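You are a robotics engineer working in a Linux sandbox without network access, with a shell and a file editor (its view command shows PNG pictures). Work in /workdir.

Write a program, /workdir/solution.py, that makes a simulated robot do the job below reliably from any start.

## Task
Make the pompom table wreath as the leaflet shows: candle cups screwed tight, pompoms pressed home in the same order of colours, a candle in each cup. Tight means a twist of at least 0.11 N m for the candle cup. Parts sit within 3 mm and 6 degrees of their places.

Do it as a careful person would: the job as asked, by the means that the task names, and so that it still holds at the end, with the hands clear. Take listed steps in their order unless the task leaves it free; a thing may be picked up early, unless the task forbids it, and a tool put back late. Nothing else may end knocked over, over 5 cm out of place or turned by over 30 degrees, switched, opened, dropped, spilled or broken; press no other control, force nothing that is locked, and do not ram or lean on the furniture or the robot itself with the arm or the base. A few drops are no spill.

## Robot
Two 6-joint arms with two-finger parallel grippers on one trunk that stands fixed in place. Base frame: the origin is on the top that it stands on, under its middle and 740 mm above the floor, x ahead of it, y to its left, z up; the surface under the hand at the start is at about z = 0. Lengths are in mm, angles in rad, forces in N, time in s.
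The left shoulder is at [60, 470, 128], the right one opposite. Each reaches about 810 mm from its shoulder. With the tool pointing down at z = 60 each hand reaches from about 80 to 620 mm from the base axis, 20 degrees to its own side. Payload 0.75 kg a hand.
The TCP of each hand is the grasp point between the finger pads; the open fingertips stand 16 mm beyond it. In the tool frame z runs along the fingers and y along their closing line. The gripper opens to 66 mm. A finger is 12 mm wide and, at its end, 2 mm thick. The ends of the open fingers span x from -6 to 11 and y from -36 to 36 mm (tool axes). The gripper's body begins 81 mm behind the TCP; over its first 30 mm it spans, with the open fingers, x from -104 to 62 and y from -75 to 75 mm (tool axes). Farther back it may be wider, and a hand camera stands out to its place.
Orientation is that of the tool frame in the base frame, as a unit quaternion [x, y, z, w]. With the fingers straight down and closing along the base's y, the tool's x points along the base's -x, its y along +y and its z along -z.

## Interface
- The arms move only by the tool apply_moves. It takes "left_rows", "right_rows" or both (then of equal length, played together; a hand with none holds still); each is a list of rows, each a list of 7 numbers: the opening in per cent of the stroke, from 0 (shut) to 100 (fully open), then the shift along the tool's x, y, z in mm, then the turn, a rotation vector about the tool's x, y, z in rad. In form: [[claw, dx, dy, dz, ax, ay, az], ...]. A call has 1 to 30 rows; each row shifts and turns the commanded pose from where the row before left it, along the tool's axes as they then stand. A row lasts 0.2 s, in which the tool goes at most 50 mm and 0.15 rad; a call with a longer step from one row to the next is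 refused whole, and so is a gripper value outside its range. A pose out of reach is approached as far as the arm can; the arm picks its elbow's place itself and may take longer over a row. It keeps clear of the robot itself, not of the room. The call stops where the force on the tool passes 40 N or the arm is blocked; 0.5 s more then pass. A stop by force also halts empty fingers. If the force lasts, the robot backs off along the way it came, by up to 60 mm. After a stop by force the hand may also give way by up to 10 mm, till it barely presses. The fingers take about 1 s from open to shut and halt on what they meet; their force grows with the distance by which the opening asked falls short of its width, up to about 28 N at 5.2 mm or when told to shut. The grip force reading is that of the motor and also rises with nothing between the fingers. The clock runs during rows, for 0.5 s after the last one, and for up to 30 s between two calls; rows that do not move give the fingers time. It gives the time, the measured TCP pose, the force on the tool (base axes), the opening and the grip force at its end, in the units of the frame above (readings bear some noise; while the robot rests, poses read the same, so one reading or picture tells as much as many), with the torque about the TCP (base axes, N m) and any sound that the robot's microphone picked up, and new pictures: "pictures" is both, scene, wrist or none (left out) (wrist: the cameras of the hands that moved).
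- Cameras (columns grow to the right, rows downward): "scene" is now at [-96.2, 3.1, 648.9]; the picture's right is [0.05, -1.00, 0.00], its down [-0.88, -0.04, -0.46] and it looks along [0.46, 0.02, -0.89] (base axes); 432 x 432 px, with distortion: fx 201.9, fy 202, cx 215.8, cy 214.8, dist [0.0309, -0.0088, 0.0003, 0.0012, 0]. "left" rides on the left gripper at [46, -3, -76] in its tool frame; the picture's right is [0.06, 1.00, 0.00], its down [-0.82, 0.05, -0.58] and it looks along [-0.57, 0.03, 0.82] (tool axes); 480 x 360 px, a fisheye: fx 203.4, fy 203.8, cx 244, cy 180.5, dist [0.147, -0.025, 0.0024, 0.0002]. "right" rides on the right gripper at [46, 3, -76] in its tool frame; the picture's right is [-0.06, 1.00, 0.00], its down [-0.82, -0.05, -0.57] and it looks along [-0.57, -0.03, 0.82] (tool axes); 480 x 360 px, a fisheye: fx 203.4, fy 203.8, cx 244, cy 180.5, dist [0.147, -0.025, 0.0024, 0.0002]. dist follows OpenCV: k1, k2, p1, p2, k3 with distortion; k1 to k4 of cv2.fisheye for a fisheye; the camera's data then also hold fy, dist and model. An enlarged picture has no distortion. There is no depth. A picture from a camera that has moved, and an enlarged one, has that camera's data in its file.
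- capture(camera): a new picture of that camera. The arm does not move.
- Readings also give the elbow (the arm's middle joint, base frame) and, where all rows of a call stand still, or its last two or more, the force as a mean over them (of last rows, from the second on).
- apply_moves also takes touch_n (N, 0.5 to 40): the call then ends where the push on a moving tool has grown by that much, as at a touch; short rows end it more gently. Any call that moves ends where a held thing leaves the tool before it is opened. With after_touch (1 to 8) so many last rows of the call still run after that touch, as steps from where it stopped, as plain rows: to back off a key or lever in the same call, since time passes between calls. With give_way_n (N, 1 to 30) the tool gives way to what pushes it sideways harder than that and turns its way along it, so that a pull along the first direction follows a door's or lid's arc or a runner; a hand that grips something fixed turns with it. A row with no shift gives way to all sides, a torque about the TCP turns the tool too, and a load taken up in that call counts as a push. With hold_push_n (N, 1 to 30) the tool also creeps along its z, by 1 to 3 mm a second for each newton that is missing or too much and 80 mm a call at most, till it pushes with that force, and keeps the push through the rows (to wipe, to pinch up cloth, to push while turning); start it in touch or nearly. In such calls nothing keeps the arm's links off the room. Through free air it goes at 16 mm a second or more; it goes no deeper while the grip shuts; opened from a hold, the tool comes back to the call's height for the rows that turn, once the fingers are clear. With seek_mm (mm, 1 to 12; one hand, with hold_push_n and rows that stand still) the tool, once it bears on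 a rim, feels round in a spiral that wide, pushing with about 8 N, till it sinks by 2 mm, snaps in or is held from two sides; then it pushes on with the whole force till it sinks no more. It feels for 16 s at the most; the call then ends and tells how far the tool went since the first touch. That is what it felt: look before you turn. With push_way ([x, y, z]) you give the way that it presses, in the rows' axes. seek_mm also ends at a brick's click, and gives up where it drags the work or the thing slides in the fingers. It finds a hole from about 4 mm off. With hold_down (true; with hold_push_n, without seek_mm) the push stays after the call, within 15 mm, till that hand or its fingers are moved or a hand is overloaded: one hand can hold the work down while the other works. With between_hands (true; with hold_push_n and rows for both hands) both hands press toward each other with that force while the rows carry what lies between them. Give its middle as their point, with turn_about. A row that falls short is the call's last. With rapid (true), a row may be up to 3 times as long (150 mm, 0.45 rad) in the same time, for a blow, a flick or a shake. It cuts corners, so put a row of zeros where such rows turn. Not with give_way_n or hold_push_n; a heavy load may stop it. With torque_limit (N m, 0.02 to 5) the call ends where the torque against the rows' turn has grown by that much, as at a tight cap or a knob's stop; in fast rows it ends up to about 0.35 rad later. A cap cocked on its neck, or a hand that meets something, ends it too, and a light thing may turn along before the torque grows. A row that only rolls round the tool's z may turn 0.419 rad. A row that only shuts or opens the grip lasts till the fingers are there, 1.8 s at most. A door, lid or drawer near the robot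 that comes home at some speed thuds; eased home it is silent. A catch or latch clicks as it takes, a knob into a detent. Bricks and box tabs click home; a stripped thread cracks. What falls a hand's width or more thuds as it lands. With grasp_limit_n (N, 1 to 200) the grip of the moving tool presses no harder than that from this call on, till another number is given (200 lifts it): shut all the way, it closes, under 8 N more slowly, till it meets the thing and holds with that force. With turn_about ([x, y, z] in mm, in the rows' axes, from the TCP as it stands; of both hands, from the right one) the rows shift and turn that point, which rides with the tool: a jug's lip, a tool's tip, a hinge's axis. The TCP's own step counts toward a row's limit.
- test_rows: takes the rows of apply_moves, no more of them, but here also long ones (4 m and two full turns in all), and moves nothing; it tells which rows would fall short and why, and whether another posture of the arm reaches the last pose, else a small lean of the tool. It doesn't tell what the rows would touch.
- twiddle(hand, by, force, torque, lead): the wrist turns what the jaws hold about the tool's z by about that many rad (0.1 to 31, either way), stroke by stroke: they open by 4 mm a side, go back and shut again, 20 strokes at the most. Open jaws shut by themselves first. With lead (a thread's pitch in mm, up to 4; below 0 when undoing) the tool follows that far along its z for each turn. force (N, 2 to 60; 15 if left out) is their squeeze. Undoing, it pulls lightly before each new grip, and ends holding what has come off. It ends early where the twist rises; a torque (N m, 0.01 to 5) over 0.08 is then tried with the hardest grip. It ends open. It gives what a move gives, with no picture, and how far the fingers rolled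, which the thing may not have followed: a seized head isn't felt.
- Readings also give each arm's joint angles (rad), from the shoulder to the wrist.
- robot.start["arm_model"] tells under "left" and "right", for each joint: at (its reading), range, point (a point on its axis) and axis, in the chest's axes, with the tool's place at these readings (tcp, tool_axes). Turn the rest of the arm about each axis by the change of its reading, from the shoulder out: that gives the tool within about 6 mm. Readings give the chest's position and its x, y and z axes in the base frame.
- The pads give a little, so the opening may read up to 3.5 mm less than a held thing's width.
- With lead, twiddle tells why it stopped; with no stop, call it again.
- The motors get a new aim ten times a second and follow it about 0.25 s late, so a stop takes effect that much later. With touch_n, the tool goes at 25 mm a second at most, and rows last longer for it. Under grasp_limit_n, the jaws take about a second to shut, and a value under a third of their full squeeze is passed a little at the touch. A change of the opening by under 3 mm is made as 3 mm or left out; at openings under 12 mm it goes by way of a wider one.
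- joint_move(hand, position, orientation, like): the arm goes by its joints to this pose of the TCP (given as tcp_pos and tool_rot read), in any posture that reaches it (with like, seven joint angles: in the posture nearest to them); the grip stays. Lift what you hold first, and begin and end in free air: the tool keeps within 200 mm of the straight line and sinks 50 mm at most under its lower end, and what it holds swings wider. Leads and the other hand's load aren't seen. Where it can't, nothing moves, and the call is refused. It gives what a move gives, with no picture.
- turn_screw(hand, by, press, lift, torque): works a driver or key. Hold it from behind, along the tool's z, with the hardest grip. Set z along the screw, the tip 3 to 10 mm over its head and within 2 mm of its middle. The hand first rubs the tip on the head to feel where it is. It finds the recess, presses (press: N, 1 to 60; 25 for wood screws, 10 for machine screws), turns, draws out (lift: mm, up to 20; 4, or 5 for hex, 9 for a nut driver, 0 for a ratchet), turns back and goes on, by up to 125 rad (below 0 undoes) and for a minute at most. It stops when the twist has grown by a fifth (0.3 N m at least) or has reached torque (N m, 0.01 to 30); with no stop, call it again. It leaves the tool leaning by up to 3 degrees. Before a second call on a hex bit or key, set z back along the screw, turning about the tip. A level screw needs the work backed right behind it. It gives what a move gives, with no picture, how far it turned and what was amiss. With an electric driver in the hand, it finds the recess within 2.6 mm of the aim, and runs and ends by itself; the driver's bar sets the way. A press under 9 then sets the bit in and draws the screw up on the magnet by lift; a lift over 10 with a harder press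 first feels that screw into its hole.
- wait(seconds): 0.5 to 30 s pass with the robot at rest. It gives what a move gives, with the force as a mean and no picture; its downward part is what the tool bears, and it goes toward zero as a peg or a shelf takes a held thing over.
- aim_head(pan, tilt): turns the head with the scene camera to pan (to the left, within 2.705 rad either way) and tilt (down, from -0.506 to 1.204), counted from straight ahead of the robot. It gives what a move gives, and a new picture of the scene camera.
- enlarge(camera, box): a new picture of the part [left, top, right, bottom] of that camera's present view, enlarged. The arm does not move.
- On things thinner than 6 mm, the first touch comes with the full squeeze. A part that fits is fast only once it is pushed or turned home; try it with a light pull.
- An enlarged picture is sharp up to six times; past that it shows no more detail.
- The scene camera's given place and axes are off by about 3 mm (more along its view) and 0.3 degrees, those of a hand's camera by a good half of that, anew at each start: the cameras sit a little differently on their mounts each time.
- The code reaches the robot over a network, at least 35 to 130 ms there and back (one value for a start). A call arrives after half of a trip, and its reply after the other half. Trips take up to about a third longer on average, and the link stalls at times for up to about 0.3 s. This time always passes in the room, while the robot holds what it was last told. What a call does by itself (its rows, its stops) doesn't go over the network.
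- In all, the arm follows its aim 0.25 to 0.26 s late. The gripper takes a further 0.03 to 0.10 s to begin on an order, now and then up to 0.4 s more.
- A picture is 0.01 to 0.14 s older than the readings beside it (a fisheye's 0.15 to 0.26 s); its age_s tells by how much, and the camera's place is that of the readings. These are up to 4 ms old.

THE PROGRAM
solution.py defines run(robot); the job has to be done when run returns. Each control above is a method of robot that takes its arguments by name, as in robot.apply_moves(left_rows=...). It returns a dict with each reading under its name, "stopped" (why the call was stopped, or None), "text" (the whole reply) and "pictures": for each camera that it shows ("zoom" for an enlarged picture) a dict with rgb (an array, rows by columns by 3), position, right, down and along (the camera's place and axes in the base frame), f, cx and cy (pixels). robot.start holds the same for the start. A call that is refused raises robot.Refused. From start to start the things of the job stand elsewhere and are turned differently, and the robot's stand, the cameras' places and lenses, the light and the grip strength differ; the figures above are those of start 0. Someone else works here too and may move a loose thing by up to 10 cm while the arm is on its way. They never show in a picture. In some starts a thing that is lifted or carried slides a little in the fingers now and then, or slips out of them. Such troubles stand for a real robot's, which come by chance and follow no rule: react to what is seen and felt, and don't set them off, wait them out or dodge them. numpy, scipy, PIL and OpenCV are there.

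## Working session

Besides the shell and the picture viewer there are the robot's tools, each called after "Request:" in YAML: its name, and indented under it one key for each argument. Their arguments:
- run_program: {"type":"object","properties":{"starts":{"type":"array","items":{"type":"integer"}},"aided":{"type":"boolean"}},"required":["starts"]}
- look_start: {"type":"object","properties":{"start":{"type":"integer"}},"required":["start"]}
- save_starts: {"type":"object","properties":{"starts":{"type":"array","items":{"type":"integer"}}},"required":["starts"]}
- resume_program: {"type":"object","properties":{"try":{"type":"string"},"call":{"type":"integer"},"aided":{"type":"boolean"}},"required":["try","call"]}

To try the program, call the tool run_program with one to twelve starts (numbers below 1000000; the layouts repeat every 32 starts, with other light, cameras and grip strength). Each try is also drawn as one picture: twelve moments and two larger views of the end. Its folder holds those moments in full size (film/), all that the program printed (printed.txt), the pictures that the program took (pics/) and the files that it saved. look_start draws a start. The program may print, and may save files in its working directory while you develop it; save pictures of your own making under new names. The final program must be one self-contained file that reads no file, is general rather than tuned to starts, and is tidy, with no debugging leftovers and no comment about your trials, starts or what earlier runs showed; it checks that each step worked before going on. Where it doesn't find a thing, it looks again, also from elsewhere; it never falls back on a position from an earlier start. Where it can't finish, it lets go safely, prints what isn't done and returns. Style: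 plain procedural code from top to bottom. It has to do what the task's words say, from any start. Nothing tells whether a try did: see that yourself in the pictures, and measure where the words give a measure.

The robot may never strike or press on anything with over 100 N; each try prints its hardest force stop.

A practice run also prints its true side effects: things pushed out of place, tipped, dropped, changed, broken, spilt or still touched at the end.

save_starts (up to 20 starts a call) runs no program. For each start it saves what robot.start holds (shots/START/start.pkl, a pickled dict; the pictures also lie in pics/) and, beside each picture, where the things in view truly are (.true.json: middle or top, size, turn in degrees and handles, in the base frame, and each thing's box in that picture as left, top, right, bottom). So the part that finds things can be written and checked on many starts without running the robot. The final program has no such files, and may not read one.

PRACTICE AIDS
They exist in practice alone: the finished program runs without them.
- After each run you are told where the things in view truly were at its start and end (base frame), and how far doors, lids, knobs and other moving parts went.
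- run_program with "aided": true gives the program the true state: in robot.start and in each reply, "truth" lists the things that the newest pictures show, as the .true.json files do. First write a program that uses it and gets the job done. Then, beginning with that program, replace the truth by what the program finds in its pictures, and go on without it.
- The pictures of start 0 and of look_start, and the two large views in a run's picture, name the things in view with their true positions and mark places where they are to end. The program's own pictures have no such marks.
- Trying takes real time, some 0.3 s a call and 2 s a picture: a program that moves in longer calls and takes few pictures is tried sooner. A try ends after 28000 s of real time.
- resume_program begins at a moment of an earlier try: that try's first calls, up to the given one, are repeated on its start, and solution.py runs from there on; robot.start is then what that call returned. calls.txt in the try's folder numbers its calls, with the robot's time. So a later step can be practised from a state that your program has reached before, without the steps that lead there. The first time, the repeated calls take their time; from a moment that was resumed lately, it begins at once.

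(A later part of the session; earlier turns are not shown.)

```bash
cd /workdir && wc -l src/*.py && cat src/a_geom.py src/b_move.py
```

```text
  182 src/a_geom.py
  190 src/b_move.py
  221 src/c_calib.py
  375 src/d_see.py
  254 src/e_plan.py
  252 src/f_find.py
  399 src/g_act.py
 1873 total
from types import SimpleNamespace

import cv2
import numpy as np
from scipy.linalg import block_diag
from scipy.spatial.transform import Rotation

UP = np.array([0.0, 0.0, 1.0])
SIDE = {"left": 1.0, "right": -1.0}

# The arm: link lengths and joint ranges (waist, shoulder, elbow, forearm, pitch, roll).
UPPER_ARM = np.array([60.0, 0.0, 300.0])
FOREARM = 300.0
HAND = 200.0
Q_LOW = np.array([-3.05, -1.81, 0.035, -3.05, -1.83, -3.05])
Q_HIGH = np.array([3.05, 1.22, 3.10, 3.05, 2.19, 3.05])
STRAIGHT_ELBOW = np.arctan2(UPPER_ARM[0], UPPER_ARM[2])
LIFT = np.array([0.0, 1.0, 0.0, 0.0, 0.0, 0.0])
STROKE = 66.0


def unit(v):
    v = np.asarray(v, float)
    return v / np.maximum(np.linalg.norm(v, axis=-1, keepdims=True), 1e-12)


def norm(v):
    return np.linalg.norm(v, axis=-1)


def turn(vector):
    return Rotation.from_rotvec(vector).as_matrix()


def turn_between(a, b):
    """Rotation vector that takes the frame a to the frame b."""
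    return Rotation.from_matrix(b @ np.swapaxes(a, -1, -2)).as_rotvec()


def angle_between(a, b):
    return np.arccos(np.clip((unit(a) * unit(b)).sum(-1), -1, 1))


def about_y(a):
    c, s, o = np.cos(a), np.sin(a), np.zeros_like(a)
    return np.stack([c, o, s, o, o + 1, o, -s, o, c], -1).reshape(np.shape(a) + (3, 3))


def about_z(a):
    c, s, o = np.cos(a), np.sin(a), np.zeros_like(a)
    return np.stack([c, -s, o, s, c, o, o, o, o + 1], -1).reshape(np.shape(a) + (3, 3))


def shoulder_of(hand):
    return np.array([60.0, 470.0 * SIDE[hand], 128.0])


def chain(hand, q):
    """Tool frame, TCP, elbow, wrist and joint axes for joint angles of shape (..., 6)."""
    q, s = np.asarray(q, float), SIDE[hand]
    waist = about_z(-s * q[..., 0])
    upper = waist @ about_y(q[..., 1])
    fore = upper @ about_y(q[..., 2])
    twisted = fore @ about_z(-s * q[..., 3])
    frame = twisted @ about_y(q[..., 4]) @ about_z(-s * q[..., 5])
    elbow = shoulder_of(hand) + upper @ UPPER_ARM
    wrist = elbow + FOREARM * fore[..., 2]
    axes = [-s * waist[..., 2], waist[..., 1], waist[..., 1], -s * fore[..., 2], twisted[..., 1], -s * frame[..., 2]]
    return frame, wrist + HAND * frame[..., 2], elbow, wrist, np.stack(axes, -2)


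def jacobian(hand, q, point=None):
    _, tcp, elbow, wrist, axes = chain(hand, q)
    pivots = np.array([shoulder_of(hand)] * 2 + [elbow] + [wrist] * 3)
    return np.r_[np.cross(axes, (tcp if point is None else point) - pivots).T, axes.T]


def solve_joints(hand, frame, tcp):
    """Joint angles with the elbow up and the wrist bent forward; NaN where out of reach."""
    s, upper = SIDE[hand], norm(UPPER_ARM)
    w = tcp - HAND * frame[..., 2] - shoulder_of(hand)
    out, heading = np.hypot(w[..., 0], w[..., 1]), np.arctan2(w[..., 1], w[..., 0])
    cosine = (out ** 2 + w[..., 2] ** 2 - upper ** 2 - FOREARM ** 2) / (2 * upper * FOREARM)
    knee = np.arccos(np.where(np.abs(cosine) <= 1, cosine, np.nan))
    lean = np.arctan2(out, w[..., 2]) - np.arctan2(FOREARM * np.sin(knee), upper + FOREARM * np.cos(knee))
    m = np.swapaxes(about_z(heading) @ about_y(lean + knee), -1, -2) @ frame
    return np.stack([-s * heading, lean - STRAIGHT_ELBOW, knee + STRAIGHT_ELBOW,
                     -s * np.arctan2(m[..., 1, 2], m[..., 0, 2]), np.arccos(np.clip(m[..., 2, 2], -1, 1)),
                     -s * np.arctan2(m[..., 2, 1], -m[..., 2, 0])], -1)


def weight_torque(hand, q):
    """Torque (N m) that the arm's own weight puts on each joint."""
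    frame, _, elbow, wrist, axes = chain(hand, q)
    base = shoulder_of(hand)
    masses = [(0.8, (base + elbow) / 2), (0.7, (elbow + wrist) / 2), (0.9, wrist + 85 * frame[..., 2])]
    torques = []
    for joint, (pivot, first) in enumerate([(base, 0), (base, 0), (elbow, 1), (wrist, 2), (wrist, 2), (wrist, 2)]):
        lever = sum(mass * (centre - pivot) for mass, centre in masses[first:])
        torques.append(0.00981 * (np.cross(lever, -UP) * axes[..., joint, :]).sum(-1))
    return np.stack(torques, -1)


def tool_frame(heading, tilt=0.0, lean=0.0):
    """Fingers down with the camera looking toward heading, then swung forward by tilt and sideways by lean."""
    heading, tilt, lean = np.broadcast_arrays(*[np.asarray(a, float) for a in (heading, tilt, lean)])
    sideways = about_z(np.array(-np.pi / 2)) @ about_y(lean) @ about_z(np.array(np.pi / 2))
    return about_z(heading) @ sideways @ about_y(np.pi - tilt)


# A view is a picture as the robot gives it, with the camera's true frame and place added.

def given_frame(picture):
    u, _, vt = np.linalg.svd(np.array([picture["right"], picture["down"], picture["along"]], float).T)
    return u @ vt


def project(view, points):
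    c = (np.asarray(points, float) - view["eye"]) @ view["frame"]
    model, k = view.get("model"), view.get("dist")
    if model == "fisheye":
        radius = np.hypot(c[..., 0], c[..., 1]) + 1e-12
        angle = np.arctan2(radius, c[..., 2])
        a2 = np.minimum(angle * angle, 3.0)
        scale = angle * (1 + a2 * (k[0] + a2 * (k[1] + a2 * (k[2] + a2 * k[3])))) / radius
        x, y = c[..., 0] * scale, c[..., 1] * scale
    else:
        depth = np.maximum(c[..., 2], 1e-3)
        x, y = c[..., 0] / depth, c[..., 1] / depth
        if model == "radial":
            r2 = np.minimum(x * x + y * y, 3.0)
            scale = 1 + r2 * (k[0] + r2 * (k[1] + r2 * k[4]))
            x, y = (x * scale + 2 * k[2] * x * y + k[3] * (r2 + 2 * x * x),
                    y * scale + k[2] * (r2 + 2 * y * y) + 2 * k[3] * x * y)
    return np.stack([view["f"] * x + view["cx"], view.get("fy", view["f"]) * y + view["cy"]], -1)


def rays(view, pixels):
    pixels = np.asarray(pixels, float)
    model, k = view.get("model"), view.get("dist")
    x = (pixels[..., 0] - view["cx"]) / view["f"]
    y = (pixels[..., 1] - view["cy"]) / view.get("fy", view["f"])
    if model == "fisheye":
        radius = np.hypot(x, y) + 1e-12
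        angle = radius
        for _ in range(10):
            a2 = angle * angle
            angle = radius / (1 + a2 * (k[0] + a2 * (k[1] + a2 * (k[2] + a2 * k[3]))))
        local = np.stack([x / radius * np.sin(angle), y / radius * np.sin(angle), np.cos(angle)], -1)
    else:
        x0, y0 = x, y
        for _ in range(8 if model == "radial" else 0):
            r2 = x * x + y * y
            scale = 1 + r2 * (k[0] + r2 * (k[1] + r2 * k[4]))
            x, y = ((x0 - 2 * k[2] * x * y - k[3] * (r2 + 2 * x * x)) / scale,
                    (y0 - k[2] * (r2 + 2 * y * y) - 2 * k[3] * x * y) / scale)
        local = unit(np.stack([x, y, np.ones_like(x)], -1))
    return local @ view["frame"].T


def at_height(view, pixels, z):
    ray = rays(view, pixels)
    return view["eye"] + ray * ((z - view["eye"][2]) / np.minimum(ray[..., 2], -1e-6))[..., None]


def sample(image, pixels):
    """Image values at pixel places of any shape; zero outside the image."""
    pixels = np.asarray(pixels, np.float32)
    flat = np.clip(pixels.reshape(-1, 2), -9, 9999)
    padded = np.zeros((-(-len(flat) // 256) * 256, 2), np.float32)
    padded[:len(flat)] = flat
    grid = padded.reshape(-1, 256, 2)
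    values = cv2.remap(image, grid[..., 0], grid[..., 1], cv2.INTER_LINEAR)
    return values.reshape((-1,) + image.shape[2:])[:len(flat)].reshape(pixels.shape[:-1] + image.shape[2:])


def in_picture(view, pixels, border=2):
    rows, columns = view["rgb"].shape[:2]
    return ((pixels[..., 0] > border) & (pixels[..., 0] < columns - 1 - border)
            & (pixels[..., 1] > border) & (pixels[..., 1] < rows - 1 - border))


# ---------------------------------------------------------------------------------------------------------------------
# Moving an arm. Its error model is a vector: joint zeros, hand camera shift and turn, base shift, flex under the
# arm's weight, and the play that the joints have taken up in the present posture.

ZEROS, EYE_SHIFT, EYE_TURN, BASE_SHIFT, FLEX, PLAY = (slice(0, 6), slice(6, 9), slice(9, 12), slice(12, 15),
                                                       slice(15, 18), slice(18, 24))
ERROR_SPREAD = np.array([0.025, 0.025, 0.025, 0.06, 0.04, 0.06] + [1.5] * 3 + [0.003] * 3 + [4.0, 4.0, 1.5]
                        + [0.001, 0.002, 0.008] + [0.0006, 0.0006, 0.0008, 0.0015, 0.0012, 0.0015])
SAG = np.array([0.0, 2.9, 2.3, 12.0, 12.0, 0.0]) / 1000
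GIVE = np.array([7.5, 2.9, 2.3, 18.0, 12.0, 40.0]) / 1000
FRICTION = np.array([4.0, 12.5, 5.0, 2.5, 3.5, 4.5]) / 1000


class Trouble(Exception):
    """A step did not go as planned."""


def make_arm(robot, hand):
    arm = SimpleNamespace(robot=robot, hand=hand, error=np.zeros(24), spread=np.diag(ERROR_SPREAD ** 2), q=None,
                          aim=None, claw=100.0, load=None, parked=False, snapped=False, lens=robot.start["pictures"][hand])
    take_reading(arm, robot.start)
    frame, tcp = chain(hand, arm.q)[:2]
    arm.mount_frame = frame.T @ given_frame(arm.lens)
    arm.mount = frame.T @ (np.array(arm.lens["position"]) - tcp)
    return arm


def take_reading(arm, reply):
    """Joint angles from the joint and pose readings together, which is finer than either."""
    hand = arm.hand
    q = np.delete(np.array(reply[hand + "_joint angles"], float), 2)
    frame, tcp = chain(hand, q)[:2]
    miss = np.r_[reply[hand + "_tcp_pos"] - tcp,
                 turn_between(frame, Rotation.from_quat(reply[hand + "_tool_rot"]).as_matrix())]
    weight = np.array([10.0] * 3 + [1600.0] * 3)
    rows = np.r_[jacobian(hand, q) * weight[:, None], 1600 * np.eye(6)]
    q = q + np.linalg.lstsq(rows, np.r_[miss * weight, np.zeros(6)], rcond=None)[0]
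    if arm.q is not None:
        keep = np.ones(24)
        keep[PLAY] = np.exp(-norm(q - arm.q) / 0.3)
        arm.error = arm.error * keep
        arm.spread = arm.spread * np.outer(keep, keep) + np.diag((1 - keep ** 2) * ERROR_SPREAD ** 2)
    arm.q, arm.reply = q, reply
    arm.width = reply[hand + "_gripper_width"]
    arm.snapped |= any(line.startswith("heard") and "snap" in line for line in reply.get("text", "").splitlines())


def joint_error(arm, q, error):
    flex = np.r_[0.0, error[FLEX], error[FLEX][-1], 0.0]
    return error[ZEROS] + error[PLAY] + flex * weight_torque(arm.hand, q)


def tool_pose(arm, q=None, error=None):
    """Where the tool truly is at these joint readings."""
    q, error = arm.q if q is None else q, arm.error if error is None else error
    frame, tcp = chain(arm.hand, q + joint_error(arm, q, error))[:2]
    return frame, tcp + error[BASE_SHIFT]


def place_of(arm, point):
    frame, tcp = tool_pose(arm)
    return tcp + frame @ point


def joints_for(arm, frame, tcp):
    """The joint readings at which the tool truly has this pose."""
    q = solve_joints(arm.hand, frame, tcp - arm.error[BASE_SHIFT])
    return q - joint_error(arm, q, arm.error)


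def rest_aim(arm, q):
    return q - SAG * weight_torque(arm.hand, q)


def sync_aim(arm):
    """Give the arm a known aim at its present pose."""
    frame, tcp = chain(arm.hand, rest_aim(arm, arm.q))[:2]
    like = np.insert(arm.q, 2, 0.0)
    reply = arm.robot.joint_move(hand=arm.hand, position=tcp.tolist(),
                                 orientation=Rotation.from_matrix(frame).as_quat().tolist(), like=like.tolist())
    arm.aim = frame, tcp
    take_reading(arm, reply)


def send_rows(arm, rows, aim, **options):
    """Play rows that end at a commanded pose. Any stop but at an asked-for torque is trouble."""
    arm.claw, arm.parked = rows[-1][0], False
    size = -(-len(rows) // -(-len(rows) // 30))
    for first in range(0, len(rows), size):
        take_reading(arm, arm.robot.apply_moves(**{arm.hand + "_rows": rows[first:first + size]}, **options))
        stop = arm.reply["stopped"]
        if stop:
            arm.aim = chain(arm.hand, arm.q)[:2]
            if "torque grew" in stop:
                return
            raise Trouble(stop)
    arm.aim = aim


def play_aims(arm, aims):
    """Send the arm through these joint aims, in as few rows as their steps allow."""
    if not np.isfinite(aims).all():
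        raise Trouble("a pose is out of reach")
    rows, (frame, tcp) = [], arm.aim
    for next_frame, next_tcp in zip(*chain(arm.hand, np.asarray(aims))[:2]):
        shift, swing = next_tcp - tcp, turn_between(frame, next_frame)
        parts = int(max(norm(shift) / 49, norm(swing) / 0.148)) + 1
        for _ in range(parts):
            rows.append([arm.claw] + (frame.T @ shift / parts).tolist() + (frame.T @ swing / parts).tolist())
            frame = turn(swing / parts) @ frame
        frame, tcp = next_frame, next_tcp
    send_rows(arm, rows, (frame, tcp))


def friction_aims(arm, points):
    """Aims that bring the joints to these readings in turn, each joint led by its friction."""
    aims, lead, previous = [], np.zeros(6), arm.q
    for q in points:
        lead, previous = np.clip(lead + (q - previous) / 0.002, -1, 1), q
        aims.append(rest_aim(arm, q) + FRICTION * lead)
    return aims


def follow(arm, path, speed=1.0):
    """Follow a dense joint path, easing in and out."""
    path = np.vstack([arm.q, path])
    if not np.isfinite(path).all():
        raise Trouble("a pose is out of reach")
    frames, tcps = chain(arm.hand, path)[:2]
    effort = np.maximum.reduce([norm(np.diff(tcps, axis=0)) / 42, norm(turn_between(frames[:-1], frames[1:])) / 0.135,
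                                np.abs(np.diff(path, axis=0)).max(1) / 0.2]) / speed + 1e-9
    done = np.r_[0, np.cumsum(effort)]
    steps = np.r_[0.5, np.ones(int(done[-1])), 0.5, 0.2] if done[-1] > 0.4 else np.array([0.7, 0.3])
    marks = np.cumsum(steps) / steps.sum() * done[-1]
    play_aims(arm, friction_aims(arm, np.stack([np.interp(marks, done, path[:, j]) for j in range(6)], -1)))


def go_straight(arm, frame, tcp, speed=1.0):
    now_frame, now_tcp = tool_pose(arm)
    swing = turn_between(now_frame, frame)
    count = int(max(norm(tcp - now_tcp) / 8, norm(swing) / 0.05)) + 1
    part = np.arange(1, count + 1)[:, None] / count
    follow(arm, joints_for(arm, turn(part * swing) @ now_frame, now_tcp + part * (tcp - now_tcp)), speed)


def push_along(arm, frame, point, spots, forces):
    """Take a point of the tool over these spots, the soft joints bent just so that it presses straight down."""
    points = joints_for(arm, np.broadcast_to(frame, (len(spots), 3, 3)), np.array(spots) - frame @ point)
    downward = -jacobian(arm.hand, arm.q, chain(arm.hand, arm.q)[1] + frame @ point)[2] / 1000
    play_aims(arm, friction_aims(arm, points + np.outer(forces, GIVE * downward)))


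def rise(arm, height, speed=0.6):
    """Go straight up, as far as the reach allows and on by the shoulder alone."""
    frame, tcp = tool_pose(arm)
    heights = np.linspace(0, height, int(height / 5) + 2)
    path = joints_for(arm, np.broadcast_to(frame, (len(heights), 3, 3)), tcp + heights[:, None] * UP)
    path = np.vstack([arm.q, path[1:][path[1:, 2] > STRAIGHT_ELBOW + 0.15]])
    left = height - heights[len(path) - 1]
    follow(arm, np.vstack([path, path[-1] - LIFT * left / norm((tcp - shoulder_of(arm.hand))[:2])]), speed)


def roll(arm, angle, lead=0.0, **options):
    """Turn the tool about its own axis, advancing by the lead for each turn."""
    count, (frame, tcp) = int(abs(angle) / 0.41) + 1, arm.aim
    advance = lead * angle / (2 * np.pi)
    send_rows(arm, [[arm.claw, 0, 0, advance / count, 0, 0, angle / count]] * count,
              (frame @ about_z(np.array(angle)), tcp + advance * frame[:, 2]), **options)


def claw_for(width):
    return float(np.clip(100 * width / STROKE, 0, 100))


def set_claw(arm, width):
    """Open the fingers to a width in mm, or shut them with 0."""
    send_rows(arm, [[claw_for(width), 0, 0, 0, 0, 0, 0]], arm.aim)


def fine_tune(arm, frame, tcp, point=(0, 0, 0), within=0.8, tries=2):
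    """Small corrections until a point of the tool is within a distance, sideways, of where this pose puts it."""
    for _ in range(tries):
        here = place_of(arm, point)
        miss = np.r_[tcp + frame @ point - here, turn_between(tool_pose(arm)[0], frame)]
        if norm(miss[:2]) < within and abs(miss[2]) < 2 and norm(miss[3:]) < 0.025:
            return
        weight = np.array([1, 1, 0.35, 25, 25, 25])
        rows = np.r_[jacobian(arm.hand, arm.q, here) * weight[:, None], np.diag([150.0, 200, 200, 40, 40, 10])]
        follow(arm, [arm.q + np.linalg.lstsq(rows, np.r_[miss * weight, np.zeros(6)], rcond=None)[0]])
```

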